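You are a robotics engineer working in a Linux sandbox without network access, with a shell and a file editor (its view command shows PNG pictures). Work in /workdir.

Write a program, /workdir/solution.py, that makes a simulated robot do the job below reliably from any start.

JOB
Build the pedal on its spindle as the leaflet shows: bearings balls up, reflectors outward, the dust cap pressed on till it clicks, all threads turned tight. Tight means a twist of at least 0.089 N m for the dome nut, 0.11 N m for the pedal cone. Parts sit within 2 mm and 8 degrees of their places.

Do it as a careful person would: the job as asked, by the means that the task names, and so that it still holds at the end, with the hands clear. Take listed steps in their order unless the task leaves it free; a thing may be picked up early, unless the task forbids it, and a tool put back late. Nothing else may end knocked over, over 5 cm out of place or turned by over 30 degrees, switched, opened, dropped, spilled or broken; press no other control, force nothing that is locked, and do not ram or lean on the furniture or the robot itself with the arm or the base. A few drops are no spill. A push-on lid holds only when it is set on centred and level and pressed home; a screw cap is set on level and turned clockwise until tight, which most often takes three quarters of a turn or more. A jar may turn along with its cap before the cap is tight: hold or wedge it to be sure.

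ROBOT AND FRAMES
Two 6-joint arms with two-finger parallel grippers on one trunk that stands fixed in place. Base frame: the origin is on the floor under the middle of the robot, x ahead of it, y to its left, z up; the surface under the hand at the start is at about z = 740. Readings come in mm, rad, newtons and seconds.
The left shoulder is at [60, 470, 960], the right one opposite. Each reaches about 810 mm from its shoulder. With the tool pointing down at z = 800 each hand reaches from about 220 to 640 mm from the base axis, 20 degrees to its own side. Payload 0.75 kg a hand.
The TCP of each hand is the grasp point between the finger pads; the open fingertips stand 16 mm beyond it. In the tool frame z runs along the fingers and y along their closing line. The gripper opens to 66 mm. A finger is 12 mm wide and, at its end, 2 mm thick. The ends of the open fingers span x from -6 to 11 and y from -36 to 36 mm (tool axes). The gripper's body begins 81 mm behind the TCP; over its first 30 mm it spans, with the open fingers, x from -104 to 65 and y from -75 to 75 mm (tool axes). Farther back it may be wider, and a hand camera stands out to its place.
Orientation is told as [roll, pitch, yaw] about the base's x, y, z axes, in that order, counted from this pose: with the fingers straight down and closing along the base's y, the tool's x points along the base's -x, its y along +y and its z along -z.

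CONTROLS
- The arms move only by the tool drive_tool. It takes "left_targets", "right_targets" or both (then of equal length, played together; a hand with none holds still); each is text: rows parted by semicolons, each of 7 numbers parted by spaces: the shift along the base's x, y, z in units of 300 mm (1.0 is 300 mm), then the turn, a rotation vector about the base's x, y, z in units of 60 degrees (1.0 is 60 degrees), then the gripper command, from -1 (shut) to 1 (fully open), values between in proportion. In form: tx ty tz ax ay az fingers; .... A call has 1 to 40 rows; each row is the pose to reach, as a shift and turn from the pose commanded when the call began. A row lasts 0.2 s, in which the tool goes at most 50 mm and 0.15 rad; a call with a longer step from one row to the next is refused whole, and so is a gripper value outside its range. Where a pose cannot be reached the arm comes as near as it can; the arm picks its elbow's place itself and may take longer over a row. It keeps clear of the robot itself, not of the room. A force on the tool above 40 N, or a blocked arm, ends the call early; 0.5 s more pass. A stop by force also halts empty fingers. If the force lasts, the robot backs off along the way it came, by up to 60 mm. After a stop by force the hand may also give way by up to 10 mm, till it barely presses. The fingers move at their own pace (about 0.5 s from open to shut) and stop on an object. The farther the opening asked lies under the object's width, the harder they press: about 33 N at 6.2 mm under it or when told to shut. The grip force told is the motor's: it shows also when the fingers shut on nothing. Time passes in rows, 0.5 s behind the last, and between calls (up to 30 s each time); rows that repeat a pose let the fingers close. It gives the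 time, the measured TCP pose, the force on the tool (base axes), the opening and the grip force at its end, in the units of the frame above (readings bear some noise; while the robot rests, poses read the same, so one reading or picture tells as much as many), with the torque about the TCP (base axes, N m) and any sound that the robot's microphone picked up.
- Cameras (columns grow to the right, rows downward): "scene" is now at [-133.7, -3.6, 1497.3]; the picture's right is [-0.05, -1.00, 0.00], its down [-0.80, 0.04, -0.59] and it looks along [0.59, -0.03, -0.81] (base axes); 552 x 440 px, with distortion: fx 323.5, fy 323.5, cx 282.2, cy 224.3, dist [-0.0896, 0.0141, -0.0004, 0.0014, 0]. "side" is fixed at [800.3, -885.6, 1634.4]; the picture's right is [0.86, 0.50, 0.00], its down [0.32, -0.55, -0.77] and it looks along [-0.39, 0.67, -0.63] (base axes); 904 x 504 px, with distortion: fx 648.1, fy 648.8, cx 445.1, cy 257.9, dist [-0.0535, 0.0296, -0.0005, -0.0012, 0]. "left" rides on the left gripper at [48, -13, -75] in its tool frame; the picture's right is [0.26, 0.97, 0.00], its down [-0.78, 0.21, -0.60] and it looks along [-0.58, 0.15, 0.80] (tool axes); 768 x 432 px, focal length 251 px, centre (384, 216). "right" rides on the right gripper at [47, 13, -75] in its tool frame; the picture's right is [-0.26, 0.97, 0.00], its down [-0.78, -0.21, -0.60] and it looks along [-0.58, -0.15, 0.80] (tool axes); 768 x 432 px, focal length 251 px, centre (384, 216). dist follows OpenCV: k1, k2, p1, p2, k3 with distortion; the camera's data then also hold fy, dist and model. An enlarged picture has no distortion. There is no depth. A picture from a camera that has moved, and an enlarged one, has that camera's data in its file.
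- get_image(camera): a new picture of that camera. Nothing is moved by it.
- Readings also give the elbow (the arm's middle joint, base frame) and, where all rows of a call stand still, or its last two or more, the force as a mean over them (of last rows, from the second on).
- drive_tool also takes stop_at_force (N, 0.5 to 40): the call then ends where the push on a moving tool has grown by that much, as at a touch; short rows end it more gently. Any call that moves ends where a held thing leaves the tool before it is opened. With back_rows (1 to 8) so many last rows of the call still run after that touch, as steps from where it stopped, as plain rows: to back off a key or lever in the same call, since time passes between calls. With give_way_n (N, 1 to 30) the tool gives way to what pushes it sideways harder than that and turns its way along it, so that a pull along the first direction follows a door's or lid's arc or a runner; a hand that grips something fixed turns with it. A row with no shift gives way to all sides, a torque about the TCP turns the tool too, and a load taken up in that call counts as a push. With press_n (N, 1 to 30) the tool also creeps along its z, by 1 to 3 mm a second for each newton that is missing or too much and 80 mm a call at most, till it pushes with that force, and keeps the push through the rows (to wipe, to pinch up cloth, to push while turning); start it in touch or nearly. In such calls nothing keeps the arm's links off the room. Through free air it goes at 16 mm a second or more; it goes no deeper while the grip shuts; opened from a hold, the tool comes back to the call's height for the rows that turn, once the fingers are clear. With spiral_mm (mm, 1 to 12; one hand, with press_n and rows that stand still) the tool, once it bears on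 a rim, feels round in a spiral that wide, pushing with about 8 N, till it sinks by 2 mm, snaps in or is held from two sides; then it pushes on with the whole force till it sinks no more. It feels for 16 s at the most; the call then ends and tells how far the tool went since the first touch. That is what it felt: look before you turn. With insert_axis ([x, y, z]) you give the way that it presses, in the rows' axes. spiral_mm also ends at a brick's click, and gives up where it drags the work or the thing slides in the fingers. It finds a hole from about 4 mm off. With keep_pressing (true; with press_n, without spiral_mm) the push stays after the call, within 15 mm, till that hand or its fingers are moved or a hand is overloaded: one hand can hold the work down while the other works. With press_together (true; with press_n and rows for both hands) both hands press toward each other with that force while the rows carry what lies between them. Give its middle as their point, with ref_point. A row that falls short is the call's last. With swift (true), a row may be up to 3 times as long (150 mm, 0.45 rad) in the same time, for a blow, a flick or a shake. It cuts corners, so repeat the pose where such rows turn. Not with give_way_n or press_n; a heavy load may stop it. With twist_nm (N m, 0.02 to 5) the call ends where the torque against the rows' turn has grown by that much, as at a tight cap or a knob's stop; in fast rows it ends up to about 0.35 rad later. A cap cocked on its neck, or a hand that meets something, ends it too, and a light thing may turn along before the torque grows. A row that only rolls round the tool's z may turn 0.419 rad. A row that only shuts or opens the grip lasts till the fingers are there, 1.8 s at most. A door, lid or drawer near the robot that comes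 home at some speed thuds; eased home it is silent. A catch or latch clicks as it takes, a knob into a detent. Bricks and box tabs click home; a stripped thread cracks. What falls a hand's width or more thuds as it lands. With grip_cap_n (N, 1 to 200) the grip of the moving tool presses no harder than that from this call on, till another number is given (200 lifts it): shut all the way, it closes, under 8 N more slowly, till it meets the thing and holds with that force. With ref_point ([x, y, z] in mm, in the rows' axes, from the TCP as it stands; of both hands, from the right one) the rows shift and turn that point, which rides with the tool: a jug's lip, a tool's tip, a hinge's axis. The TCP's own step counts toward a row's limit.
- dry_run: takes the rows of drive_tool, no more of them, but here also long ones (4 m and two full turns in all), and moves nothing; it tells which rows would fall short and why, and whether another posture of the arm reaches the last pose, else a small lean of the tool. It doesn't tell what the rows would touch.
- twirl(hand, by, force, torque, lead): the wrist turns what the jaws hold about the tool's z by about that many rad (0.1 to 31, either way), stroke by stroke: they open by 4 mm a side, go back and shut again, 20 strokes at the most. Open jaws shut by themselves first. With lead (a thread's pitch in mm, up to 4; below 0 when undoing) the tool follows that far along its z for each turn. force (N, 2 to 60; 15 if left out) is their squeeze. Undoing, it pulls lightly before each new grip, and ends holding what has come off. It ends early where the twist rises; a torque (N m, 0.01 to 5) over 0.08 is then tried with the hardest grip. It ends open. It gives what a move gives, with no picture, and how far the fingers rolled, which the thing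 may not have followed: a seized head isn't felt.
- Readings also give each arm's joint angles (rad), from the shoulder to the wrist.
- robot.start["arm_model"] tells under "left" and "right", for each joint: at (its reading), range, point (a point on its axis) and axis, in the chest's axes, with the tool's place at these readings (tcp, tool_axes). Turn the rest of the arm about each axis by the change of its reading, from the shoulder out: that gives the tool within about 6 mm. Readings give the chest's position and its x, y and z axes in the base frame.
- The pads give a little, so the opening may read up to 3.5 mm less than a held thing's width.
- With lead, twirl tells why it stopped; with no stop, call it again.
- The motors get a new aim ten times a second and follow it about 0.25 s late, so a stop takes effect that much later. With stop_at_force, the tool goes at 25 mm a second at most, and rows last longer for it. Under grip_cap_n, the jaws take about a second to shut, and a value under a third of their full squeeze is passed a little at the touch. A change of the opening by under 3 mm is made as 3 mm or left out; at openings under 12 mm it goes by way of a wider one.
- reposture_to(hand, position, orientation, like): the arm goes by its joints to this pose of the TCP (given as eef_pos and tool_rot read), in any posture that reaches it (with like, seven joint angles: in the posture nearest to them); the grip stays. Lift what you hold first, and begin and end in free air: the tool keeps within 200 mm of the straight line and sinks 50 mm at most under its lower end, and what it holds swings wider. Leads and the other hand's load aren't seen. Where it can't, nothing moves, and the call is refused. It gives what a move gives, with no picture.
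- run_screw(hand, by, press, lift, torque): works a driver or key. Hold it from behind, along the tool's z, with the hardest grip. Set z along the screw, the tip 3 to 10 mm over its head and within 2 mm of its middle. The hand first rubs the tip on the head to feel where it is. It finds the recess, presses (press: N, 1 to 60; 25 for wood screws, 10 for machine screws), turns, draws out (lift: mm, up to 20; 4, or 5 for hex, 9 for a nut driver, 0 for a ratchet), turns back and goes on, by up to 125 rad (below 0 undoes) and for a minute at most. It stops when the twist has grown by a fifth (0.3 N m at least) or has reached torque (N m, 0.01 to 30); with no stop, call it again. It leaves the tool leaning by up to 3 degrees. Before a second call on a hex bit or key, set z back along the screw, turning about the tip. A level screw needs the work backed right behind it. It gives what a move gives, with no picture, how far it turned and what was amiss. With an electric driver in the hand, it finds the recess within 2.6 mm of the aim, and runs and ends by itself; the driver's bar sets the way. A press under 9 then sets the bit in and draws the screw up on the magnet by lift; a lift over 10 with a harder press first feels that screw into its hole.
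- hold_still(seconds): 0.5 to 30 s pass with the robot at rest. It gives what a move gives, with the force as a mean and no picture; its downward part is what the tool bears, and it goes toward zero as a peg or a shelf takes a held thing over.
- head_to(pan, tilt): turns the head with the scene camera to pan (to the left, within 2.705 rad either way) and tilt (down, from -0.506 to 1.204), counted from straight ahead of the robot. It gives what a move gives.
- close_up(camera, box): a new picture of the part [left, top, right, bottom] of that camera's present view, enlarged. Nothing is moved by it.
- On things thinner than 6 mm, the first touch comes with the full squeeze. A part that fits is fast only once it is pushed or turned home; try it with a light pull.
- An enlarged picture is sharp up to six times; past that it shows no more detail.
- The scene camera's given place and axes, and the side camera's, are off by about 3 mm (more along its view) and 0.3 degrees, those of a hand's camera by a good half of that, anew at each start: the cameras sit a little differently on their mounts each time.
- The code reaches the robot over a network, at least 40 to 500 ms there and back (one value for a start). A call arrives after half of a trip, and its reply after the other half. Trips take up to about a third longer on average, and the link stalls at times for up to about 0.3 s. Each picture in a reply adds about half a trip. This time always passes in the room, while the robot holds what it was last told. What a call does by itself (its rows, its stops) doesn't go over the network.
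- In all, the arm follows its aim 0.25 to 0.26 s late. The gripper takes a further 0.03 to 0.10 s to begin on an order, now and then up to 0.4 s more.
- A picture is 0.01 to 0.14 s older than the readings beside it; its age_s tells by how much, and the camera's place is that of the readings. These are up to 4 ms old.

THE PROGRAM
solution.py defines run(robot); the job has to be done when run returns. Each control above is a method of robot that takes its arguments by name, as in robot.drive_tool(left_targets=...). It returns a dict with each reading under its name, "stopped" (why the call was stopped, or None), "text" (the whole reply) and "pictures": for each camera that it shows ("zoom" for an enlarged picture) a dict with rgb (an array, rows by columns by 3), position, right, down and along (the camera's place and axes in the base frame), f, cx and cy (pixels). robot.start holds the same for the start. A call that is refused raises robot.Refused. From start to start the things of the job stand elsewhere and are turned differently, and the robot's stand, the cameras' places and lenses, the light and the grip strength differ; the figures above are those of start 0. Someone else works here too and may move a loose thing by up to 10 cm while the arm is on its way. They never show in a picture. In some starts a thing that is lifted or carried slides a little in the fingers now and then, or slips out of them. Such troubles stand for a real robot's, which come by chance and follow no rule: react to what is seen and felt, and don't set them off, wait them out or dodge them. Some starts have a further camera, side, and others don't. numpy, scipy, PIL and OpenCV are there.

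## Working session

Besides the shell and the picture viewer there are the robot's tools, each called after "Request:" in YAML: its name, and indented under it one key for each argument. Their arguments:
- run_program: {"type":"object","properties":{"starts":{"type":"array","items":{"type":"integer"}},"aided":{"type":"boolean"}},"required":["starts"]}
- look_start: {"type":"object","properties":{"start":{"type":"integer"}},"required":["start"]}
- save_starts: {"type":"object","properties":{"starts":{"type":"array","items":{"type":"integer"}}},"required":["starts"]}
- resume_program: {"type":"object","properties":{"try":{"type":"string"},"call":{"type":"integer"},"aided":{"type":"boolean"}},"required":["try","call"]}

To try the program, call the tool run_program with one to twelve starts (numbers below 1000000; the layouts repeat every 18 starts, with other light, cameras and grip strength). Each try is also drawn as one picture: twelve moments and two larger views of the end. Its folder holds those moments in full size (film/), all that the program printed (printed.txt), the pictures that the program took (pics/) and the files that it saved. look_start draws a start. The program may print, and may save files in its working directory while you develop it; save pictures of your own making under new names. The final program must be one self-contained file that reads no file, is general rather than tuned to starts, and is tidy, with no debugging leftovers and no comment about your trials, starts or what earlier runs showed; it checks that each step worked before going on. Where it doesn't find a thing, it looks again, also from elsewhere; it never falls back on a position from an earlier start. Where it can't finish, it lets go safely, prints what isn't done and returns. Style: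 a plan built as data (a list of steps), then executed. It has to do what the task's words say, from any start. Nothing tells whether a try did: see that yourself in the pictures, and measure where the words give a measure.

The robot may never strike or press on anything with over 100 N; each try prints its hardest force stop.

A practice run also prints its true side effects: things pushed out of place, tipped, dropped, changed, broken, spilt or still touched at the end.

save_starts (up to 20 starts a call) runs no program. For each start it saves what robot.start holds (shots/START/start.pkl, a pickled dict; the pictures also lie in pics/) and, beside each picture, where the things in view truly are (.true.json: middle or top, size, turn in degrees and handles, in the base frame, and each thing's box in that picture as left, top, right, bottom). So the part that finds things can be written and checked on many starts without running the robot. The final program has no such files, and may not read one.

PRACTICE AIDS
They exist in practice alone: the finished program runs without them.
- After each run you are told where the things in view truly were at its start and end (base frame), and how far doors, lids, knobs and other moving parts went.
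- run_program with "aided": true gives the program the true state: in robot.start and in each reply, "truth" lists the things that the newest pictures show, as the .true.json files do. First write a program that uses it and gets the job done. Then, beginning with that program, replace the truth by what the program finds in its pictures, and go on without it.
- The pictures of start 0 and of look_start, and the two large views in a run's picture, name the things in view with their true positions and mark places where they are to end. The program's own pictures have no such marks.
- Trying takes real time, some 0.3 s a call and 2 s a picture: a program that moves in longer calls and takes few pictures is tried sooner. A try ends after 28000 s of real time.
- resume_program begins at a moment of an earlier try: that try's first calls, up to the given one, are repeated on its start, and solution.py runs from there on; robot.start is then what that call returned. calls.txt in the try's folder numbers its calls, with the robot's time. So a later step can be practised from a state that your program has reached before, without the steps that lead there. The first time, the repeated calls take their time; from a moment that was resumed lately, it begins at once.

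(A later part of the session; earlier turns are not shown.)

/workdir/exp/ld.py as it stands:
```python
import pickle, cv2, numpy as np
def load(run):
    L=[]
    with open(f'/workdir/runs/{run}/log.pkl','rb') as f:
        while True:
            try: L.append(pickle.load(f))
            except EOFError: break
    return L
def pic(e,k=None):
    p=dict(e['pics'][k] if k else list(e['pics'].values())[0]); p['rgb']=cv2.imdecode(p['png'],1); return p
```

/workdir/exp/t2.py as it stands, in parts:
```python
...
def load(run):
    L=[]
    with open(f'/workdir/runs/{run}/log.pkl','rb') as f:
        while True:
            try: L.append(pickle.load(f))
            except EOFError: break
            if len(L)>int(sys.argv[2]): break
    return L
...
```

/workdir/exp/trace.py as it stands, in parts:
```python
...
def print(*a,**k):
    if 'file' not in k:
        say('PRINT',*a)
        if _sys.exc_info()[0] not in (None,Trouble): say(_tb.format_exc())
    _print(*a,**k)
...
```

```bash
cd /workdir && cat src/40_arm.py
```

```text
# ---------------------------------------------------------------- the arms

FLANGE = ry(-np.pi / 2) @ TOOL_DOWN
JOINT_LOW = np.array([-2.6, -1.2, 0.62, -1.5, 0.22, -2.85])
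JOINT_HIGH = np.array([2.6, 1.16, 2.65, 1.5, 2.1, 2.85])
FULL_OPENING = 66.0
FINGER_TIP = 16.5
GRIPPER = gripper_shape()
COMPLIANCE = 1 / np.array([130e3, 265e3, 230e3, 120e3, 120e3, 15e3])
FINGERS = {side: finger_shape(side) for side in (1, -1)}


class Trouble(Exception):
    """A step did not go as it should."""


def expect(stopped):
    if stopped:
        raise Trouble(stopped)


def fingers_at(opening):
    """Both fingers, in the tool's axes."""
    return [Body(shape, pose((0, side * opening / 2, 0))) for side, shape in FINGERS.items()]


def enlarged(robot, camera, lens, points):
    """An enlarged picture that holds these points, which are given in the camera's axes."""
    pixels = np.clip(lens.project(points), 0, lens.size)
    low, high = pixels.min(0), pixels.max(0)
    half = lens.size * max(1 / 6, *((high - low) / lens.size)) / 2
    middle = np.clip((low + high) / 2, half, lens.size - half)
    box = [int(round(value)) for value in (*(middle - half), *(middle + half))]
    return Picture(robot.close_up(camera=camera, box=box)["pictures"]["zoom"])


class Linkage:
    """An arm's geometry, and a filter that learns how the real hand strays from the one it reads."""

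    # joint offsets, sag under load, twist of the hand, shift of the table, twist at this posture
    SPREAD = np.r_[[0.025] * 6, [0.02] * 4, [1.5] * 3, [0.01] * 3, [6, 6, 3], [0.8] * 3, [0.005] * 3]

    def __init__(self, shoulder):
        self.shoulder = np.array(shoulder, float)
        self.errors = np.zeros(len(self.SPREAD))
        self.doubt = np.diag(self.SPREAD ** 2)
        self.posture = np.zeros(6)

    def forward(self, q):
        upper = rz(q[0]) @ ry(q[1])
        fore = upper @ ry(q[2] - np.pi / 2)
        hand = fore @ rx(q[3]) @ ry(q[4]) @ rx(q[5])
        return pose(self.shoulder + upper @ [60, 0, 300] + 300 * fore[:, 0] + 200 * hand[:, 0], hand @ FLANGE)

    def wrist(self, frame):
        return frame[:3, 3] - 200 * frame[:3, 2] - self.shoulder

    def joints(self, frame):
        wrist, upper = self.wrist(frame), np.hypot(60, 300)
        span, waist = norm(wrist), np.arctan2(wrist[1], wrist[0])
        rise = np.arcsin(wrist[2] / span)
        upper_rise = rise + np.arccos(min(1, (upper ** 2 + span ** 2 - 300 ** 2) / (2 * upper * span)))
        fore_rise = rise - np.arccos(min(1, (300 ** 2 + span ** 2 - upper ** 2) / (600 * span)))
        lift = np.arctan2(300, 60) - upper_rise
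        m = (rz(waist) @ ry(-fore_rise)).T @ frame[:3, :3] @ FLANGE.T
        return np.array([waist, lift, np.pi / 2 - fore_rise - lift, np.arctan2(m[1, 0], -m[2, 0]),
                         np.arccos(np.clip(m[0, 0], -1, 1)), np.arctan2(m[0, 1], m[0, 2])])

    def jacobian(self, q, point=(0, 0, 0)):
        """The twist of a point of the hand for each joint's turn."""
        upper = rz(q[0]) @ ry(q[1])
        fore = upper @ ry(q[2] - np.pi / 2)
        hand, elbow = self.forward(q), self.shoulder + upper @ [60, 0, 300]
        axes = np.array([UP, upper[:, 1], upper[:, 1], fore[:, 0], fore @ rx(q[3])[:, 1], hand[:3, 2]])
        pivots = np.array([self.shoulder] * 2 + [elbow] + [elbow + 300 * fore[:, 0]] * 3)
        return np.c_[np.cross(axes, carry(hand, point) - pivots), axes].T

    def loads(self, q):
        """How hard gravity pulls at each joint, from about -1 to 1."""
        return -self.jacobian(q, (0, 0, -100))[2] / [500, 500, 300, 100, 100, 100]

    def real(self, told, errors=None):
        e = self.errors if errors is None else errors
        q = self.joints(told)
        bent = self.forward(q + e[:6] + np.r_[0, e[6:10], 0] * self.loads(q)) @ inverse(self.forward(q)) @ told
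        return nudged(shifted(bent @ nudged(np.eye(4), e[10:16]), e[16:19]), e[19:])

    def to_tell(self, real):
        told = real
        for _ in range(4):
            told = nudged(told, difference(real, self.real(told)))
        return told

    def _rates(self, told):
        here = self.real(told)
        return np.array([difference(self.real(told, self.errors + step), here) for step in np.diag(self.SPREAD / 100)]).T * 100 / self.SPREAD

    def foresee(self, told):
        """The real pose, and its covariance, after the arm has come to this reading."""
        q = self.joints(told)
        kept = np.r_[np.ones(19), np.full(6, np.exp(-0.05 - norm(q - self.posture)))]
        self.errors, self.posture = self.errors * kept, q
        self.doubt = self.doubt * np.outer(kept, kept) + np.diag((1 - kept ** 2) * self.SPREAD ** 2)
        rates = self._rates(told)
        return self.real(told), rates @ self.doubt @ rates.T

    def learn(self, told, real, covariance):
        before = self.errors
        for _ in range(2):
            rates = self._rates(told)
            gain = self.doubt @ rates.T @ np.linalg.inv(rates @ self.doubt @ rates.T + covariance)
            self.errors = before + gain @ (difference(real, self.real(told)) + rates @ (self.errors - before))
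        self.doubt = self.doubt - gain @ rates @ self.doubt

    def strain(self, real):
        """A cost that grows as the wrist straightens or the joints near their limits, and is infinite past them."""
        q = self.joints(real) - self.errors[:6]
        margins = np.minimum(q - JOINT_LOW, JOINT_HIGH - q)
        if margins.min() <= 0:
            return np.inf
        return np.exp(-margins / 0.12).sum() + 2 * np.exp(-(q[4] / 0.4) ** 2) + 0.06 * q[5] ** 2

    def eased(self, told, limit=590.0):
        """The pose, leant about the fingers as far as the arm needs to reach it."""
        for _ in range(40):
            wrist = self.wrist(told)
            if norm(wrist) <= limit + 0.5:
                break
            told = nudged(told, np.r_[0, 0, 0, unit(np.cross(told[:3, 2], wrist)) * min(0.1, (norm(wrist) - limit) / 200)])
        return told


class Bands:
    """Each joint sticks within a band about its aim. A filter learns where the bands lie."""

    # a stray of the commanded pose, the bands' middles, their half widths
    SPREAD = np.r_[np.zeros(6), np.array([1, 8, 5, 2, 3, 1, 0.6, 4, 2.5, 1.2, 1.2, 0.8]) / 1000]

    def __init__(self, linkage):
        self.linkage = linkage
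        self.errors, self.doubt = np.zeros(12), np.diag(self.SPREAD ** 2)

    def aim(self, q, ways=0):
        """Where to aim joints that are to come to q in these directions, or to stay there."""
        loads = self.linkage.loads(q)
        middle = loads * [0, 0.03, 0.006, 0.004, 0.004, 0] + self.errors[:6]
        half = [0.0024, 0.004, 0.006, 0.003, 0.0045, 0.0035] + abs(loads) * [0, 0.016, 0, 0, 0, 0] + self.errors[6:]
        return q - middle + ways * half

    def reset_stray(self, spread):
        self.doubt = block_diag(spread, self.doubt[6:, 6:])

    def learn(self, before, wanted, reached, ways):
        """Learns from a move through free air, and tells by which twist the commanded pose was off."""
        self.doubt += np.diag(self.SPREAD ** 2) * (0.004 + 0.2 * min(1, norm(wanted - before)))
        back, driven = np.linalg.pinv(self.linkage.jacobian(wanted)), abs(ways) == 1
        scatter = back @ doubt(0.35, 0.35, 0.09, 0.09) @ back.T + np.diag(self.SPREAD[6:12] / 3) ** 2
        miss = reached - wanted - 0.7 * np.sqrt(np.diag(scatter)) * ways * (ways * (reached - before) < 0.0005)
        rates = np.c_[back, np.eye(6), -np.diag(ways)][driven]
        expected = rates @ self.doubt @ rates.T + scatter[driven][:, driven]
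        gain, limit = self.doubt @ rates.T @ np.linalg.inv(expected), 3 * np.sqrt(np.diag(expected))
        step = gain @ np.clip(miss[driven], -limit, limit)
        self.errors = np.clip(self.errors + step[6:], -3.5 * self.SPREAD[6:], 3.5 * self.SPREAD[6:])
        self.doubt -= gain @ rates @ self.doubt
        return step[:6]


class Arm:
    """Moves one arm, allowing for its sag and friction."""

    def __init__(self, robot, name):
        self.robot, self.name, self.side = robot, name, 1 if name == "left" else -1
        self.linkage = Linkage((60, 470 * self.side, 960))
        self.sounds = ""
        self.note(robot.start)
        self.command = self.told
        self.lens = Picture(robot.start["pictures"][name])
        self.mount = self.told_mount = inverse(self.told) @ self.lens.told
        self.opening = FULL_OPENING
        self.bands = Bands(self.linkage)
        self.part = self.load = None        # what it holds, and its shape in the tool's axes
        self.home = pose((300, 480 * self.side, 1010), TOOL_DOWN)

    def read(self, key):
        return np.array(self.reply[f"{self.name}_{key}"], float)

    def note(self, reply):
        self.reply = reply
        self.sounds += str(reply.get("heard") or "")
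        self.told = pose(self.read("eef_pos"), Rotation.from_euler("xyz", self.read("tool_rot")).as_matrix() @ TOOL_DOWN)

    @property
    def q(self):
        return self.linkage.joints(self.told)

    @property
    def hand(self):
        return self.linkage.real(self.told)

    @property
    def gap(self):
        return float(self.read("finger_gap"))

    @property
    def twist(self):
        """The torque with which the wrist turns clockwise."""
        return -self.read("wrist_torque") @ self.told[:3, 2]

    def go_home(self):
        self.command = self.home
        self.bands.reset_stray(doubt(0, 0, 0, 0))
        self.note(self.robot.reposture_to(hand=self.name, position=list(self.home[:3, 3]), orientation=[0, 0, 0]))

    def take_over(self):
        """After a stop, the arm is aimed about where it stays put."""
        self.command = self.linkage.forward(self.bands.aim(self.q))
        self.bands.reset_stray(doubt(2, 4, 0.5, 0.3))

    def drive(self, frames, opening=None, turn=0.147, **options):
        """Commands these poses in turn, then the opening. Tells why the arm stopped early, if it did."""
        dense, last = [], self.command
        for frame in frames:
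            step = difference(frame, last)
            count = int(max(norm(step[:3]) / 49, norm(step[3:]) / turn)) + 1
            dense += [(nudged(last, step * (k + 1) / count), self.opening) for k in range(count)]
            last = frame
        if opening is not None:
            self.opening = float(np.clip(opening, 0, FULL_OPENING))
            dense.append((dense[-1][0], self.opening))
        for first in range(0, len(dense), 40):
            chunk = dense[first:first + 40]
            rows = [[*difference(frame, self.command) / np.repeat([300, 60 * DEG], 3), 2 * gap / FULL_OPENING - 1] for frame, gap in chunk]
            text = "; ".join(" ".join(f"{value:.6f}" for value in row) for row in rows)
            self.note(self.robot.drive_tool(**{f"{self.name}_targets": text}, **options))
            self.command = chunk[-1][0]
            stopped = self.reply["stopped"] or next((key for key in self.reply if "out of reach" in key), None)
            if stopped:
                self.take_over()
                return stopped
        return None

    def follow(self, path, free=True, push=(0, 0, 0), **options):
        """Takes the joints along the path, against a push in N; free tells that nothing is touched on the way."""
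        path = np.vstack([self.q, path])
        ways = np.clip(np.diff(path, axis=0) / 0.0003, -1, 1)
        if len(path) > 2:
            ways = np.vstack([0.8 * ways[0], ways])
        aims = [self.bands.aim(q, way) + COMPLIANCE * (np.array(push) @ self.linkage.jacobian(q, (0, 0, FINGER_TIP))[:3])
                for q, way in zip(path[-len(ways):], ways)]
        stopped = self.drive([self.linkage.forward(q) for q in aims], **options)
        if free and not stopped:
            self.command = nudged(self.command, self.bands.learn(path[0], path[-1], self.q, ways[-1]))
        return stopped

    def route(self, *goals):
        """The joints' path for a quick move by way of these poses."""
        linkage, path = self.linkage, [self.q]
        for goal in goals:
            start, end = path[-1], linkage.joints(linkage.eased(linkage.to_tell(linkage.eased(goal, 594)), 596))
            frames = linkage.forward(start), linkage.forward(end)
            count = int(max(norm(frames[1][:3, 3] - frames[0][:3, 3]) / 32, max(abs(end - start)) / 0.13)) + 1
            for share in np.arange(1, count + 1) / count:
                frame = linkage.forward(start + share * (end - start))
                frame[:3, 3] = frames[0][:3, 3] + share * (frames[1][:3, 3] - frames[0][:3, 3])
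                path.append(linkage.joints(linkage.eased(frame, 596)))
        path.insert(-1, 0.2 * path[-2] + 0.8 * path[-1])
        return path[1:]

    def glide(self, goal, pace=5.0, **options):
        """A slow, straight move; the pace is in mm a row."""
        start = self.hand
        way = difference(goal, start)
        count = int(max(norm(way[:3]), 150 * norm(way[3:])) / pace) + 1
        frames = [nudged(start, way * (k + 1) / count) for k in range(count)]
        return self.follow([self.linkage.joints(self.linkage.eased(self.linkage.to_tell(frame), 597)) for frame in frames], **options)

    def miss(self, goal, point):
        """The twist about a point of the hand that would bring the hand to the goal."""
        return difference(goal @ pose(point), self.hand @ pose(point))

    def trim(self, wanted, rates):
        """One small step with as few joints as will do, since each that moves adds its own scatter."""
        steps = []
        for count in range(1, 7):
            for chosen in map(list, itertools.combinations(range(6), count)):
                step = np.zeros(6)
                step[chosen] = np.linalg.lstsq(rates[:, chosen], wanted, rcond=None)[0]
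                steps.append((np.sum((rates @ step - wanted) ** 2) + 0.35 * (count + (2 in chosen)), step))
        return self.follow([self.q + min(steps, key=lambda option: option[0])[1]])

    def settle(self, goal, point=(0, 0, FINGER_TIP), across=0.6, up=0.8, tilt=0.9, tries=14):
        """Steps until a point of the hand is where the goal puts it; up counts along the shoulder's swing.

        Tells whether it was there from the first.
        """
        scale = np.diag(1 / np.array([across, across, up, tilt * DEG, tilt * DEG, 0.7 * DEG]))
        swing = self.linkage.jacobian(self.q, point)[:3, 1]
        scale[:2, 2] = -swing[:2] / swing[2] / across
        places = []
        for attempt in range(tries):
            shares = scale @ self.miss(goal, point)
            if max(norm(shares[:2]), abs(shares[2]), norm(shares[3:])) < 1 + 0.05 * attempt:
                return attempt == 0
            places.append(self.told[:3, 3])
            if attempt > 4 and np.ptp(places[-6:], axis=0).max() < 0.4:
                break
            expect(self.trim(shares, scale @ self.linkage.jacobian(self.q, point)))
        return False

    def swung_up(self, hand, point, height):
        """The hand's pose when the shoulder alone has raised a point of it by this height."""
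        q = self.linkage.joints(hand)
        q[1] += height / self.linkage.jacobian(q, point)[2, 1]
        return self.linkage.forward(q)

    def dip(self, point, depth):
        """Lowers a point of the hand by the shoulder alone, which keeps it best on its line. If held up, it pushes lightly."""
        level = carry(self.told, point)[2] - depth
        for more in (0.5, 3.0):
            left = carry(self.told, point)[2] - level
            if left > 1.5:
                expect(self.follow([self.linkage.joints(self.swung_up(self.told, point, -(left + more) * k / 3)) for k in (1, 2, 3)], free=False))

    def roll(self, angle, pace=0.4, sink=0.0, **options):
        """Turns the wrist alone, clockwise, by so many rad a row; the hand may sink as it turns."""
        count = int(abs(angle) / pace) + 1
        frames = [self.command @ pose((0, 0, share * sink), rz(share * angle)) for share in np.arange(1, count + 1) / count]
        return self.drive(frames, turn=pace, **options)

    def set_fingers(self, opening, bearing=0.0):
        """Relaxes the joints first, or the fingers' jolt would set them sliding. The hand may bear down with so many N."""
        for _ in range(3):
            if not self.follow([self.q], free=False, push=-bearing * UP, opening=opening):
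                return

    def picture(self, points=None):
        """A picture from the hand's camera, enlarged on these points if any are given."""
        if points is None:
            picture = Picture(self.robot.get_image(camera=self.name)["pictures"][self.name])
        else:
            picture = enlarged(self.robot, self.name, self.lens, carry(inverse(self.hand @ self.mount), points))
        told = picture.told @ inverse(self.told_mount)
        if norm(difference(told, self.told) * [1, 1, 1, 100, 100, 100]) > 0.7:
            self.told = told
        return picture

    def sight(self, pictures):
        """The hand camera's pictures, from where it is thought to be."""
        hand, covariance = self.linkage.foresee(self.told)
        riders = [body.moved(inverse(self.mount) @ body.pose) for body in fingers_at(self.gap) + [self.load] if body]
        return Sight(pictures, hand @ self.mount, doubt_at(covariance, hand[:3, :3] @ self.mount[:3, 3]), riders)

    def align_camera(self):
        """Finds by the fingers' edges how the camera sits on the hand."""
        picture = self.picture(carry(self.hand, [(0, side * (self.gap / 2 + 17), 0) for side in FINGERS]))
        view = self.told_mount[:3, 2]
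        spread = doubt(1.1, 1.1, 0.1, 0.1) + block_diag(6 * np.outer(view, view), np.zeros((3, 3)))
        sight = Sight([picture], self.told_mount, spread)
        if settle_on(sight, fingers_at(self.gap), sight) > 0.7:
            self.mount = sight.pose
```

```bash
cd /workdir && sed -n 186,222p runs/044_start123/say.txt | cut -c1-190; echo ......; sed -n 495,548p runs/044_start123/say.txt | cut -c1-260
```

```text
[164] ===== 4 fit the studded plate real 310 cpu 42
[164] PLAN studded plate: left w5.9 pitch80 pick lean-19 az-43 put lean52 az-120 at [483 120 747] final=False cost 8.4 cpu 2.8
[165]   bands [-1.1 -6.3 2.1 -1.5 -0.8 0.3 0.7 0.0 2.9 -0.1 -0.1 0.6]
[166]   travel [470 177 818] miss [-1 -2 2 -0 -0 -0] cpu 0.0
[168]  look mat 0.00 [-0.6 0.1 -0.5 0.0 -0.1 0.0]
[168]   refit studded plate 0.77 [0.7 1.4 0.0 0.3 0.1 -0.0]
[169]   glide [-1.1 -1.7 2.1 -0.1 0.1 -0.1] F [3 -3 4] 14.2
[171]  look mat 0.00 [0.0 0.0 0.0 0.0 -0.0 0.0]
[171]   refit studded plate 0.77 [0.5 0.2 0.1 0.0 0.0 -0.0]
[172]   settle 1 [-1.0 -0.0 0.4 -0.0 0.2 -0.2]
[173]   glide [0.8 -0.7 1.1 0.1 0.1 0.1] F [5 -4 3] 14.2
[175]  look mat 0.00 [0.0 0.0 0.0 0.0 -0.0 0.0]
[175]   refit studded plate 0.76 [-0.2 -0.0 -0.0 0.1 0.1 0.0]
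[175]   settle 0 [0.1 -0.3 -1.0 0.2 0.2 0.1]
[177]   fingers -3.1 -> 5.0 32.8N [0.1 -0.1 -0.0 -0.1 -0.1 -0.1]
[178]   glide [-0.1 0.4 -0.5 0.1 -0.3 -0.1] F [11 -6 -6] 5.0
[179]   inhand studded plate 0.75 [-0.1 -0.2 0.2 0.3 -0.1 -0.1] at [64.6 31.8 23.7]
[180]   travel [445 118 838] miss [0 -0 2 -0 0 0] cpu 0.2
[181]  look mat 0.74 [-0.3 -0.3 0.5 -0.5 0.8 -0.1]
[182]   inhand studded plate 0.78 [-0.0 -0.1 -0.0 0.5 -0.1 0.0] at [64.6 31.8 23.9]
[183]   settle 1 [-1.8 -0.7 -0.2 -0.4 -0.6 0.1]
[184]   glide [-0.4 -0.6 0.3 -0.2 -0.0 0.3] F [4 -1 4] 5.0
[186]   fingers 13.9 -> 14.0 0.0N [-0.1 0.0 0.0 -0.0 0.0 -0.0]
[187]   glide [-0.7 0.1 -0.5 -0.3 -0.1 -0.3] F [-3 -1 -7] 14.0
[189]  look mat 0.78 [-0.1 -0.2 -0.4 0.1 0.0 0.0]
[189]   refit studded plate 0.34 [5.9 9.4 1.0 -0.1 0.1 -4.6]
[189]   match studded plate 0.34 [217 -524 740] tilt 0
[189] TROUBLE the studded plate is not where it was
[189] PRINT fit the studded plate: the studded plate is not where it was
[189] RECOVER 1 TRUE [136 -24 40] tilt 0 yaw -12
[190]   fingers 13.9 -> 14.0 0.0N [-0.1 0.0 0.1 0.0 0.1 -0.1]
[191]   travel [300 480 1010] miss [0 0 0 0 -0 -0] cpu 0.0
[192]   bands [-0.2 -1.0 0.1 0.4 -1.3 0.1 0.9 -1.1 2.9 0.9 -1.4 0.4]
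[195] TRACK [0 0 0] [0 0 0] [0 0 0] jig at [347 145] 162 [([347.0, 144.0], 162.0)] [0.65, 0.58, 0.59]
[196]   bands [-0.2 -1.0 0.1 0.4 -1.3 0.1 0.9 -1.1 2.9 0.9 -1.4 0.4]
[197]   match studded plate 0.71 [483 120 740] tilt 0
[197] PLAN studded plate: left w5.9 pitch5 pick lean5 az-120 put lean5 az-108 at [347 145 782] final=True cost 0.6 cpu 0.1
......
[438] ===== 9 fit the second reflector real 656 cpu 75
[438] PLAN reflector: right w12.7 pitch5 pick lean5 az94 put lean5 az90 at [260 50 740] final=False cost 2.5 cpu 2.3
[439]   bands [0.0 0.0 0.0 0.0 0.0 0.0 0.0 0.0 0.0 0.0 0.0 0.0]
[440]   travel [440 -178 880] miss [-2 -1 -3 -0 0 0] cpu 0.0
[441]   inhand mount 0.95 [-2.4 -0.6 0.6 0.0 -0.0 -0.0] at [45.2 11.4 -74.0]
[443]  look mat 0.82 [1.1 3.5 -0.7 -0.1 0.2 -1.7]
[443]   refit reflector 0.82 [-0.4 0.4 0.3 -0.1 0.3 2.6]
[444]   glide [2.4 0.7 1.1 -0.1 -0.2 -0.1] F [2 2 5] 21.0
[446]  look mat 0.77 [-0.5 0.2 0.3 0.1 -0.1 0.0]
[446]   refit reflector 0.83 [-0.0 -0.4 0.1 0.2 0.1 0.1]
[447]   settle 1 [-1.0 0.4 -0.6 0.2 1.1 -0.0]
[448]   glide [-1.1 0.9 -0.5 0.3 0.4 -0.1] F [-8 -6 3] 21.0
[450]  look mat 0.77 [-0.3 -0.2 0.0 0.0 0.0 0.1]
[450]   refit reflector 0.81 [0.1 0.0 0.1 0.0 -0.1 -1.3]
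[454]   settle 4 [-0.6 -0.2 -0.4 -0.2 0.1 0.1]
[455]   fingers 9.2 -> 12.2 17.3N [0.2 -0.0 -0.0 -0.0 0.0 -0.0]
[456]   glide [0.4 -0.3 1.0 -0.2 0.0 -0.2] F [0 -0 -9] 12.2
[457]   inhand reflector 0.80 [-0.2 1.0 0.2 -0.9 -0.4 -0.5] at [8.7 1.0 65.9]
[458]   travel [260 53 831] miss [-0 2 1 -0 -0 0] cpu 0.0
[459]  look mat 0.85 [-2.8 -0.2 0.8 0.4 -0.5 -0.2]
[460]   inhand reflector 0.86 [0.0 -0.0 0.0 -0.1 0.3 -0.6] at [8.8 1.0 65.9]
[461]   settle 1 [0.0 0.3 -0.5 -0.6 0.5 -0.3]
[462]   glide [0.3 2.7 1.7 0.4 -0.0 0.1] F [-6 -13 4] 12.2
[463]   fingers 20.7 -> 21.2 0.0N [0.0 -0.1 1.3 -0.2 0.1 0.0]
[464]   glide [0.6 -0.2 1.2 0.1 -0.1 -0.2] F [0 1 -8] 21.2
[466]  look mat 0.87 [-0.1 0.0 -0.1 0.0 -0.1 -0.0]
[466]   refit reflector 0.13 [-11.1 -0.6 -0.0 -0.1 -0.1 89.4]
[466]   match reflector 0.21 [243 39 738] tilt 13
[466] TROUBLE the reflector is not where it was
[466] PRINT fit the second reflector: the reflector is not where it was
[466] RECOVER 1 TRUE [-108 -128 2] tilt 90 yaw 106
[467]   fingers 20.7 -> 21.2 0.0N [0.3 0.0 -0.1 0.0 -0.1 -0.0]
[468]   travel [300 -480 1010] miss [-1 0 1 -0 -0 -0] cpu 0.0
[469]   bands [0.3 -2.6 2.1 -0.3 -1.8 -0.9 -0.5 2.4 -1.2 -2.5 -1.0 -0.1]
[475] TRACK [0 0 0] [0 0 0] [0 0 0] jig at [347 145] 162 [([347.0, 144.0], 162.0)] [0.17, 0.17, 0.44, 0.31, 0.6, 0.65]
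[476]   bands [0.3 -2.6 2.1 -0.3 -1.8 -0.9 -0.5 2.4 -1.2 -2.5 -1.0 -0.1]
[477]   match reflector 0.81 [238 -14 742] tilt 90
[477] PLAN reflector: right w12.7 pitch90 pick lean0 az88 put lean0 az118 at [344 -116 751] final=False cost 6.2 cpu 4.2
[478]   bands [0.3 -2.6 2.1 -0.3 -1.8 -0.9 -0.5 2.4 -1.2 -2.5 -1.0 -0.1]
[479]   travel [240 20 822] miss [-1 -1 -2 -0 -0 0] cpu 0.0
[481]  look mat 0.87 [-0.1 0.4 -0.3 -0.0 -0.1 0.0]
[481]   refit reflector 0.87 [-0.5 0.7 -1.2 -0.6 -0.1 -0.1]
[482]   glide [-0.1 0.9 -0.1 -0.0 -0.0 0.0] F [1 1 5] 21.2
[484]  look mat 0.68 [0.0 0.1 0.2 0.1 0.1 -0.0]
[484]   refit reflector 0.89 [-0.2 0.2 0.7 0.1 -0.2 -0.1]
[484]   settle 0 [-0.4 0.9 -1.5 0.0 -0.3 -0.1]
[485]   glide [-0.0 2.2 -2.3 0.3 -0.4 -0.1] F [-1 -5 5] 21.2
[487]  look mat 0.71 [-0.2 -0.1 -0.1 0.0 0.0 0.0]
[487]   refit reflector 0.86 [0.1 -0.2 0.5 -0.2 -0.2 0.1]
[488] TROUBLE right hand out of reach, approached as far as the arm can
[488] PRINT fit the second reflector: right hand out of reach, approached as far as the arm can
[488] RECOVER 2 TRUE [-108 -128 2] tilt 90 yaw 106
[489]   fingers 20.7 -> 21.2 0.0N [0.0 0.0 0.0 0.0 0.0 0.0]
[490]   glide [2.6 2.7 11.6 1.0 -0.1 0.1] F [1 -0 -8] 21.2
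```

```bash
cd /workdir/exp && cat calls.py; python3 calls.py 044_start123 478 489 | cut -c1-330
```

```text
from dev import *
L=load(sys.argv[1]); a,b=int(sys.argv[2]),int(sys.argv[3]); t0=0
for e in L[1:]:
    if not a<=e['n']<=b: continue
    if 'time_s' not in e or e['pics'] and e['call']!='start': print(e['n'],e['call']); continue
    kw=dict(e['kw']); h='left' if 'left_targets' in kw or kw.get('hand')=='left' else 'right'
    rows=kw.pop(h+'_targets','0 0 0 0 0 0 0').split(';'); r=np.array(rows[-1].split(),float)*[300,300,300,60,60,60,33]+[0,0,0,0,0,0,33]
    f=lambda v,n=1:'['+' '.join(f'{x:.{n}f}' for x in v)+']'
    print(e['n'],h[0],f"n{len(rows)}",f(r),f(e[h+'_eef_pos']),f(np.array(e[h+'_tool_rot'])/DEG),'g',e[h+'_finger_gap'],e[h+'_gripper_force'],'F',f(e[h+'_wrist_force'],0),np.array(e[h+'_wrist_torque'])[2],kw or '',(e['stopped'] or '')[:40])
478 r n1 [0.0 0.0 0.0 0.0 0.0 0.0 33.0] [298.7 -480.5 1006.6] [0.2 0.8 0.1] g 21.2 0.2 F [-4 -0 -2] -0.01 {'hand': 'right', 'position': [np.float64(300.0), np.float64(-480.0), np.float64(1010.0)], 'orientation': [0, 0, 0]} 
479 r n21 [-58.2 498.1 -184.8 0.6 0.1 89.8 32.7] [242.3 17.0 823.4] [0.7 0.0 89.9] g 33.2 0.0 F [1 3 4] 0.03  
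480 get_image
481 close_up
482 r n6 [-1.1 1.0 -45.0 -0.6 0.0 -0.2 20.7] [240.9 16.2 777.7] [0.7 0.7 89.8] g 21.2 0.2 F [1 1 5] 0.02  
483 get_image
484 close_up
485 r n3 [-0.1 0.9 -19.1 0.2 -0.3 -0.1 20.7] [240.7 14.8 760.6] [0.8 0.9 89.8] g 21.2 0.1 F [-1 -5 5] 0.04  
486 get_image
487 close_up
488 r n1 [-0.2 -0.7 -3.5 0.1 0.2 0.4 20.7] [240.7 14.8 760.3] [0.8 0.9 89.8] g 21.2 0.0 F [-1 -4 6] -0.02  
489 r n2 [0.0 0.0 0.0 0.0 0.0 0.0 20.7] [240.7 14.8 760.3] [0.8 0.9 89.8] g 21.2 0.0 F [-1 -4 5] 0.01  
```

```bash
cd /workdir/exp && cat oor.py; python3 oor.py 044 | cut -c1-400; grep -n "  !" ../runs/044_start123/say.txt | cut -c1-400 | head; python3 - <<'E'
from dev import *
L=load('044_start123')
for e in L:
    if e['n']==488: print(e['text']); print(e['kw'])
E
```

```text
"oor.py NNN..: the replies that tell of rows falling short"
import sys,glob,pickle,re,collections,numpy as np
np.set_printoptions(suppress=True,linewidth=200,precision=2)
odd=collections.Counter()
for pre in sys.argv[1:]:
  for d in sorted(glob.glob(f'/workdir/runs/{pre}*')):
    f=open(d+'/log.pkl','rb'); last=-99; 
    while True:
        try: e=pickle.load(f)
        except Exception: break
        for l in e['text'].split('\n'):
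            if l.startswith(('left ','right ')) and 'joints allow' not in l:
                odd[re.sub(r'[-\d.]+','#',l)[:150]]+=1
                if 'out of reach' in l:
                    h=l.split()[0]
                    if e['n']>last+25: print(d[-12:],e['n'],h[0],np.array(e[h+'_joint angles'])[[0,1,3,4,5,6]],np.round(e[h+'_eef_pos']),l[l.index('(')+1:][:75])
                    last=e['n']
for k,v in odd.most_common():
    if 'out of reach' not in k: print(v,k)
044_start123 488 r [ 1.21  0.85  1.26  0.01  1.05 -0.36] [241.  15. 760.] row 1: the arm would meet the robot's body; short by 4.0 mm and 0.0 rad)
044_start123 535 r [ 1.22  0.85  1.26  0.    1.05 -0.35] [240.  16. 761.] row 3: the arm would meet the robot's body; short by 4.0 mm and 0.0 rad)
044_start123 604 r [ 1.22  0.85  1.26  0.    1.05 -0.35] [240.  15. 760.] row 1: the arm would meet the robot's body; short by 4.0 mm and 0.017 rad)
time_s: 528.1
left_eef_pos: [297.1, 480.3, 1006.2]
left_tool_rot: [-0.003, 0.011, -0.004]
left_wrist_force: [-7.4, 0.9, -6.1]
left_wrist_torque: [-0.09, -0.28, -0.03]
left_finger_gap: 21.1
left_gripper_force: 0.0
left_joint angles: [-0.045, -0.379, 0.0, 2.133, 0.002, 1.398, -0.051]
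left_elbow: [4.8, 467.0, 1261.1]
right_eef_pos: [240.7, 14.8, 760.3]
right_tool_rot: [0.014, 0.016, 1.567]
right_wrist_force: [-1.3, -4.5, 6.0]
right_wrist_torque: [-0.35, 0.21, -0.02]
right_finger_gap: 21.2
right_gripper_force: 0.0
right_joint angles: [1.211, 0.846, 0.0, 1.265, 0.007, 1.051, -0.36]
right_elbow: [153.0, -223.0, 1114.1]
right hand out of reach, approached as far as the arm can: row 1 (row 1: the arm would meet the robot's body; short by 4.0 mm and 0.0 rad)
right joints allow a turn about the tool's z of: [3.316, -2.618]
chest position: [-0.1, -0.0, 959.9]
chest axes: [[1.0, 0.0, 0.0], [0.0, 1.0, 0.0], [0.0, 0.0, 1.0]]
head pan, tilt: [-0.002, 0.922]
{'right_targets': '-0.000807 -0.002213 -0.011735 0.001885 0.003821 0.006413 -0.372727'}
```

```bash
cd /workdir && cat src/25_models.py | sed -n '/^@dataclass/,$p'; cat src/50_bench.py
```

```text
@dataclass(eq=False)
class Grip:
    """A way to hold a part, told in its own axes."""
    point: tuple            # where the pads meet it
    width: float
    depth: float = 1.0      # how far beyond that point the fingertips must reach at least
    period: float = 0.0     # the fingers close along y turned by the phase and any number of periods; 0 is any turn
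    phase: float = 0.0
    cost: float = 0.0
    fits: bool = True       # whether the part can go on the pedal when held so
    cant: float = 0.0       # how far the closing line is off level


@dataclass(eq=False)
class Kind:
    name: str
    shape: Shape
    grips: list
    period: float = 0.0         # the turn after which it looks the same; 0 if it is round
    sides: tuple = ()           # how it can lie other than upright
    tip: float = 40 * DEG       # from this tilt it falls upright
    reversible: bool = False    # whether both ends look alike
    threaded: bool = False
    tight: bool = False         # whether it must be pressed home
    tries: int = 0              # after so many at the spindle's shoulder it is let go to find its own way
    squeeze: float = 9.0        # how far under its width the fingers are told to shut
    drop: float = 8.0           # how far above its seat it may be let go
    mouth: tuple = ()           # points in an opening that only its top has, and points beside it
    top: tuple = None           # the height at which the fingertips press it home, and their opening

    @property
    def radius(self):
        return norm(self.shape.corners[:, :2], axis=1).max()

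    def settled(self, axes):
        """How it comes to rest when it is let go turned so."""
        ups = [rz(yaw) @ rest[2] for rest in (np.eye(3), *self.sides) for yaw in np.arange(0, WHOLE - 0.01, self.period or DEG)]
        return swing(axes @ max(ups, key=lambda up: up @ axes[2]), UP) @ axes


WHOLE, HALF, QUARTER, SIXTH = 2 * np.pi, np.pi, np.pi / 2, np.pi / 3
JIG = Kind("jig", jig_shape(), [Grip((0, 0, 28.5), 21.2, 3.0)], HALF)
SEAL = Kind("seal", seal_shape(), [Grip((0, 0, 1.5), 24.0, 0.5)], reversible=True, tries=2, top=(3.0, 13.5))
BEARING = Kind("bearing", bearing_shape(), [Grip((0, 0, 2.0), 20.9)], tight=True, tries=1, top=(5.2, 13.0))
STUDDED_PLATE = Kind(
    "studded plate", studded_plate_shape(),
    [Grip((0, 0, 1.5), 31.4, 0.5, HALF, cost=3.0)]
    + [Grip((x, 0, 62.0), 5.9, period=HALF, phase=QUARTER) for x in (-STUD_OFFSET, STUD_OFFSET)],
    HALF, sides=(rx(99 * DEG),), tip=28 * DEG, top=(3.0, 16.0))
BARREL = Kind(
    "barrel", barrel_shape(), [Grip((0, 0, 55.0), 17.9), Grip((0, 0, 33.0), 17.9, fits=False)],
    sides=(rx(QUARTER),), tip=0, reversible=True, tries=5, squeeze=3.5, top=(66.0, 13.0))
BLOCK = Kind(
    "tread block", block_shape(),
    [Grip((0, 0, 55.0), 24.0, period=HALF), Grip((0, 0, 33.0), 24.0, period=HALF, fits=False)]
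    + [Grip((1.45, 0, z), 24.9, period=HALF, phase=QUARTER, cost=1.0, fits=False) for z in (55.0, 33.0)],
    WHOLE, sides=tuple(rx(QUARTER) @ rz(k * QUARTER) for k in range(4)), tip=0, squeeze=3.5, top=(66.0, 14.0),
    mouth=tuple(list(itertools.product((8, 9.5, 11), across, (66,))) for across in ((-6, -3, 0, 3, 6), (-10.5, -8.5, 8.5, 10.5))))
REFLECTOR = Kind(
    "reflector", reflector_shape(),
    [Grip((0, 0, 53.0), 12.7, period=HALF), Grip((0, 0, 53.0), 3.85, period=HALF, phase=QUARTER, cost=2.0),
     Grip((0, 0, 30.0), 12.7, period=HALF, fits=False)],
    HALF, sides=(ry(QUARTER),), tip=0, reversible=True, squeeze=3.5, drop=17, top=(60.0, 3.0))
OUTER_PLATE = Kind(
    "outer plate", outer_plate_shape(),
    [Grip((0, 0, 1.5), 31.4, 0.5, HALF, cost=abs(side), cant=side * 7 * DEG) for side in (0, -1, 1)], HALF, top=(8.0, 22.0))
WASHER = Kind("washer", washer_shape(), [Grip((0, 0, 1.6), 15.9)], reversible=True, top=(1.6, 9.5))
NUT = Kind(
    "dome nut", nut_shape(),
    [Grip((0, 0, 6.4), 13.1, 2.5, SIXTH, QUARTER), Grip((0, 0, 4.5), 15.1, 2.5, SIXTH, cost=3.0, fits=False)],
    SIXTH, sides=(ry(QUARTER),), tip=25 * DEG, threaded=True)
CONE = Kind("cone", cone_shape(), [Grip((0, 0, 6.0), 21.4, 2.0)], sides=(rx(QUARTER),), reversible=True, threaded=True)
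CAP = Kind("dust cap", cap_shape(), [Grip((0, 0, 9.0), 29.5)], squeeze=4.5, top=(19.0, 12.5))

# What each mat holds, the most striking first, with the places of the posts that some parts are kept on.
KIT = [
    (large_mat_shape(), [(BLOCK, []), (BLOCK, []), (OUTER_PLATE, [(-66, -45, 10)]), (STUDDED_PLATE, []), (BARREL, [])]),
    (small_mat_shape(), [(REFLECTOR, [(45, 55, 0)]), (REFLECTOR, [(93, 55, 0)]), (SEAL, [(-92, -62, 8.3)]),
                         (BEARING, [(-35, -62, 8.3)]), (BEARING, [(20, -3, 8.3)]), (WASHER, [(25, -62, 8.8)]),
                         (WASHER, [(80, -62, 8.8)]), (CAP, []), (NUT, []), (NUT, []), (CONE, [])])]


@dataclass(eq=False)
class Part(Body):
    kind: Kind = None
    perches: list = field(default_factory=list)
    found: bool = False
    handled: bool = False       # whether it may have fallen anywhere
    seat: np.ndarray = None     # its pose on the jig, once it is fitted
    inverted: bool = False      # whether the end that counts as its top has proved to be its bottom

    @property
    def lying(self):
        return self.pose[2, 2] < 0.5

    def swap_ends(self):
        middle = pose(self.shape.bounds[0])
        self.pose = self.pose @ middle @ pose(axes=rx(HALF)) @ inverse(middle)

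    def note_ends(self, inverted):
        """Notes what is known of its ends. If it lies on its side, the other end can count as its top at once."""
        self.inverted = inverted and not self.lying
        if inverted and self.lying:
            self.swap_ends()

    def adopt(self, body):
        """Takes over a fitted body's pose. Of two like ends the upper one counts as the top, else the one that did."""
        top = UP if abs(body.pose[2, 2]) > 0.3 else self.pose[:3, 2]
        self.pose, self.spread, self.support, self.found = body.pose, body.spread, body.support, True
        if self.kind.reversible and body.pose[:3, 2] @ top < 0:
            self.swap_ends()


# ---------------------------------------------------------------- what is on the table

WORK_AREA = np.vstack([(470, 0, TABLE) + box(500, 1000, 0), (850, 0, TABLE + 270)])
FOUND = 0.42


class Bench:
    """What is known of the things on the table, and the looking that keeps it true."""

    def __init__(self, robot):
        self.robot = robot
        self.arms = [Arm(robot, name) for name in ("left", "right")]
        self.lens = Picture(robot.start["pictures"]["scene"])
        self.ground, self.furniture, self.parts = Ground(), [Body(platform_shape(), pose())], []
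        self.head = self.jig = self.foreign = None

    @property
    def fitted(self):
        return [part for part in self.parts if part.seat is not None]

    def bodies(self, *without):
        """Everything that stands on the table."""
        left_out = [*without, *(arm.part for arm in self.arms), *(part for part in self.parts if not part.found)]
        return [body for body in (self.jig, *self.ground.mats, *self.furniture, *self.parts) if body and body not in left_out]

    def glance(self, points):
        """The head camera's enlarged view of these points."""
        return Sight([enlarged(self.robot, "scene", self.lens, carry(inverse(self.head), points))], self.head)

    def survey(self):
        self.furniture, self.parts = self.furniture[:1], []
        for arm in self.arms:
            arm.go_home()
        for pan, tilt in ((0.0, 0.92), (0.2, 0.82), (-0.2, 1.0)):
            self.robot.head_to(pan=pan, tilt=tilt)
            self.head = Picture(self.robot.get_image(camera="scene")["pictures"]["scene"]).told
            if self.find_landmarks():
                break
        else:
            raise Trouble("the jig and the two mats were not all found")
        for mat in self.ground.mats:
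            sight = self.glance(carry(mat.pose, box(MAT[0] + 150, MAT[1] + 200, 90)))
            for kind, posts in dict(KIT)[mat.shape]:
                part = Part(kind.shape, mat.pose, name=kind.name, kind=kind, perches=[mat.pose @ pose(post) for post in posts])
                self.seek(part, sight)
                self.parts.append(part)
        self.foreign = KDTree(Finder(self.glance(WORK_AREA), self.ground, self.bodies(*self.furniture)).foreign())

    def find_landmarks(self):
        """Finds the jig, the mats and the leaflet, and by them corrects the head camera's pose."""
        whole, found, plain_mat = self.glance(WORK_AREA), [], mat_shape([], [])
        for shape, period in ((JIG.shape, HALF), (plain_mat, HALF), (plain_mat, HALF), (leaflet_shape(), WHOLE)):
            found.append(Finder(whole, Ground(), self.furniture + found).find(shape, period))
        if min(body.support for body in found) < 0.15:
            return False
        for k, shapes in enumerate(([JIG.shape], dict(KIT), dict(KIT))):
            finder = Finder(self.glance(found[k].surroundings(25)), Ground(), self.furniture)
            options = [finder.refine(shape, found[k].pose @ upright(0, 0, 0, yaw), 3) for shape in shapes for yaw in (0, HALF)]
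            found[k] = max(options, key=lambda body: body.support)
            whole.pictures.append(finder.picture)
        found, whole.spread = [body.moved(spread=doubt(5, 0, 0, 2)) for body in found], doubt(3, 4, 0.3, 0.3)
        fit([whole], found, self.furniture, (6, 4, 3, 3))
        jig, *mats, leaflet = (body.moved() for body in found)
        if min(body.support for body in (jig, *mats)) < 0.5 or mats[0].shape is mats[1].shape:
            return False
        self.head, self.ground, self.jig = whole.pose, Ground(mats), Part(jig.shape, jig.pose, name=JIG.name, kind=JIG)
        self.furniture.append(leaflet)
        return True

    def match(self, part, sight):
        """The best match for the part in a picture."""
        kind, known = part.kind, self.bodies(part)
        best = Finder(sight, self.ground, known).find(kind.shape, kind.period, (), part.perches)
        if best.support < 0.55 and (kind.sides or part.handled):
            best = Finder(sight, self.ground, known, part.handled).find(kind.shape, kind.period, kind.sides)
        if best.support < 0.55 and part.handled:
            other = Finder(sight, Ledges([self.jig, *self.fitted]), known, True).find(kind.shape, kind.period, kind.sides)
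            best = max(best, replace(other, support=0.9 * other.support), key=lambda body: body.support)
        return best

    def seek(self, part, sight):
        """Looks for a part with the head camera: in this picture, else all over the table. Tells whether it is found."""
        areas = sorted(itertools.product((310, 560), (-400, -135, 135, 400), (TABLE,)), key=lambda middle: norm(middle - part.place))
        best = None
        for sight in itertools.chain([sight], (self.glance(middle + box(330, 350, 40)) for middle in areas)):
            body = self.match(part, sight)
            if 0.25 < body.support < 0.55:
                body = self.match(part, self.glance(body.surroundings(20)))
            best = body if best is None or body.support > best.support else best
            if best.support > FOUND:
                break
        if best.support > 0.33:
            part.adopt(best)
        part.found = best.support > 0.33
        return part.found

    def landmark_at(self, frame, landmark, riders):
        """The landmark as the head camera finds it near this pose, partly hidden by what it carries."""
        screens = self.furniture + [part.moved(frame @ inverse(landmark.pose) @ part.pose) for part in riders]
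        return Finder(self.glance(landmark.moved(frame).surroundings(25)), Ground(), screens).refine(landmark.shape, frame, 3)

    def track_landmarks(self):
        """Finds the jig and the mats anew with the head camera; what they carry goes with them."""
        for landmark in (self.jig, *self.ground.mats):
            riders = self.fitted if landmark is self.jig else [
                part for part in self.bodies(self.jig, *self.ground.mats, *self.furniture) if landmark.gap(part.place[None])[0] < 12]
            best = self.landmark_at(landmark.pose, landmark, riders)
            if best.support < 0.5:
                rough = Finder(self.glance(landmark.surroundings(130)), Ground(), self.furniture).find(landmark.shape, HALF)
                least = HALF * round((yaw_of(landmark.pose) - yaw_of(rough.pose)) / HALF)
                for yaw, lead in ((least, 0), (least + HALF, 0.06)):
                    other = self.landmark_at(rough.pose @ upright(0, 0, 0, yaw), landmark, riders)
                    best = other if other.support > best.support + lead else best
            if best.support < 0.25:
                raise Trouble("the jig or a mat was not found")
            change = upright(*best.place[:2], landmark.place[2], yaw_of(best.pose)) @ inverse(landmark.pose)
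            if norm(carry(change, landmark.corners) - landmark.corners, axis=1).max() > 2.5:
                for body in (landmark, *riders):
                    body.pose = change @ body.pose
                for part in riders:
                    part.perches = [change @ perch for perch in part.perches]

    def guide(self, step):
        """What the step's part goes on."""
        return min((part for part in self.fitted if part.kind is step.guide), key=lambda part: abs(part.seat[0, 3] - step.x), default=self.jig)

    def landmark_near(self, point):
        return min([self.jig, *self.ground.mats], key=lambda body: body.gap(point[None])[0])

    def look(self, arm, anchor, close=None, needed=0.3):
        """Takes a picture and a close one of these points, and finds by the anchor where the hand is."""
        if arm.mount is arm.told_mount and not arm.load:
            arm.align_camera()
        sight, bodies = arm.sight([arm.picture()]), self.bodies()
        expected = sight.pose
        sight.spread = 2 * sight.spread
        if settle_on(sight, [anchor], sight, bodies) < 0.45:
            sight.pose = expected
        if close is not None:
            sight.pictures.append(arm.picture(carry(expected @ inverse(sight.pose), close)))
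        aids = [body.moved(spread=doubt(1.5, 0.2, 0, 0.4)) for body in [self.jig, *self.ground.mats] if body is not anchor]
        aids += [part.moved(spread=doubt(0.3, 0.15, 0.2, 1)) for part in self.fitted if anchor is self.jig]
        covariance = fit([sight], [anchor, *aids], bodies, (6, 3, 3), {sight: expected})[sight]
        if anchor.support < needed:
            raise Trouble(f"the {anchor.name or 'mat'} is not where it was")
        if anchor.support > 0.45:
            hand = sight.pose @ inverse(arm.mount)
            arm.linkage.learn(arm.told, hand, doubt_at(covariance, hand[:3, 3] - sight.pose[:3, 3]))
        sight.pose, sight.spread = arm.hand @ arm.mount, None
        return sight

    def refit(self, sight, part, spread, turns=1):
        """The part as it best fits the close picture; several turns of it may be tried."""
        sight, middle = replace(sight, pictures=sight.pictures[-1:]), pose(part.shape.bounds[0])
        if not part.kind.period:
            unturned = np.eye(6) - 0.99 * block_diag(np.zeros((3, 3)), np.outer(part.pose[:3, 2], part.pose[:3, 2]))
            turns, spread = 1, unturned @ spread @ unturned
        starts = [part.pose @ middle @ upright(0, 0, 0, k * part.kind.period / turns) @ inverse(middle) for k in range(turns)]
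        best = max((part.moved(start, spread) for start in starts), key=lambda body: settle_on(sight, [body], body, self.bodies(part)))
        best.spread = fit([sight], [best], self.bodies(part), (3,), {best: part.pose} if turns == 1 else None)[best]
        return best

    def study(self, arm, part, afresh):
        """Looks at a part on the table from the hand, and corrects its pose."""
        if part is self.jig:
            self.look(arm, part)
            return
        sight = self.look(arm, self.landmark_near(part.place), part.surroundings(14 if afresh else 7), 0)
        best = self.refit(sight, part, part.spread + doubt(2.5, 0.7, 0.4, 3), 4 if afresh and part.kind.radius < 30 else 1)
        if best.support < 0.55 and afresh:
            best = max(best, self.match(part, sight), key=lambda body: body.support * (norm(body.place - part.place) < 120))
        if best.support < FOUND:
            raise Trouble(f"the {part.name} is not where it was")
        part.adopt(best)
        if afresh and part.kind.mouth and unit(carry(inverse(part.pose), sight.pose[:3, 3]) - part.kind.mouth[0][0])[2] > 0.5:
            inside, beside = (sight.brightness(carry(part.pose, points), self.bodies()) for points in part.kind.mouth)
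            if min(len(inside), len(beside)) > 5:
                part.note_ends(np.mean(abs(inside - np.median(beside))) < 0.12)
```

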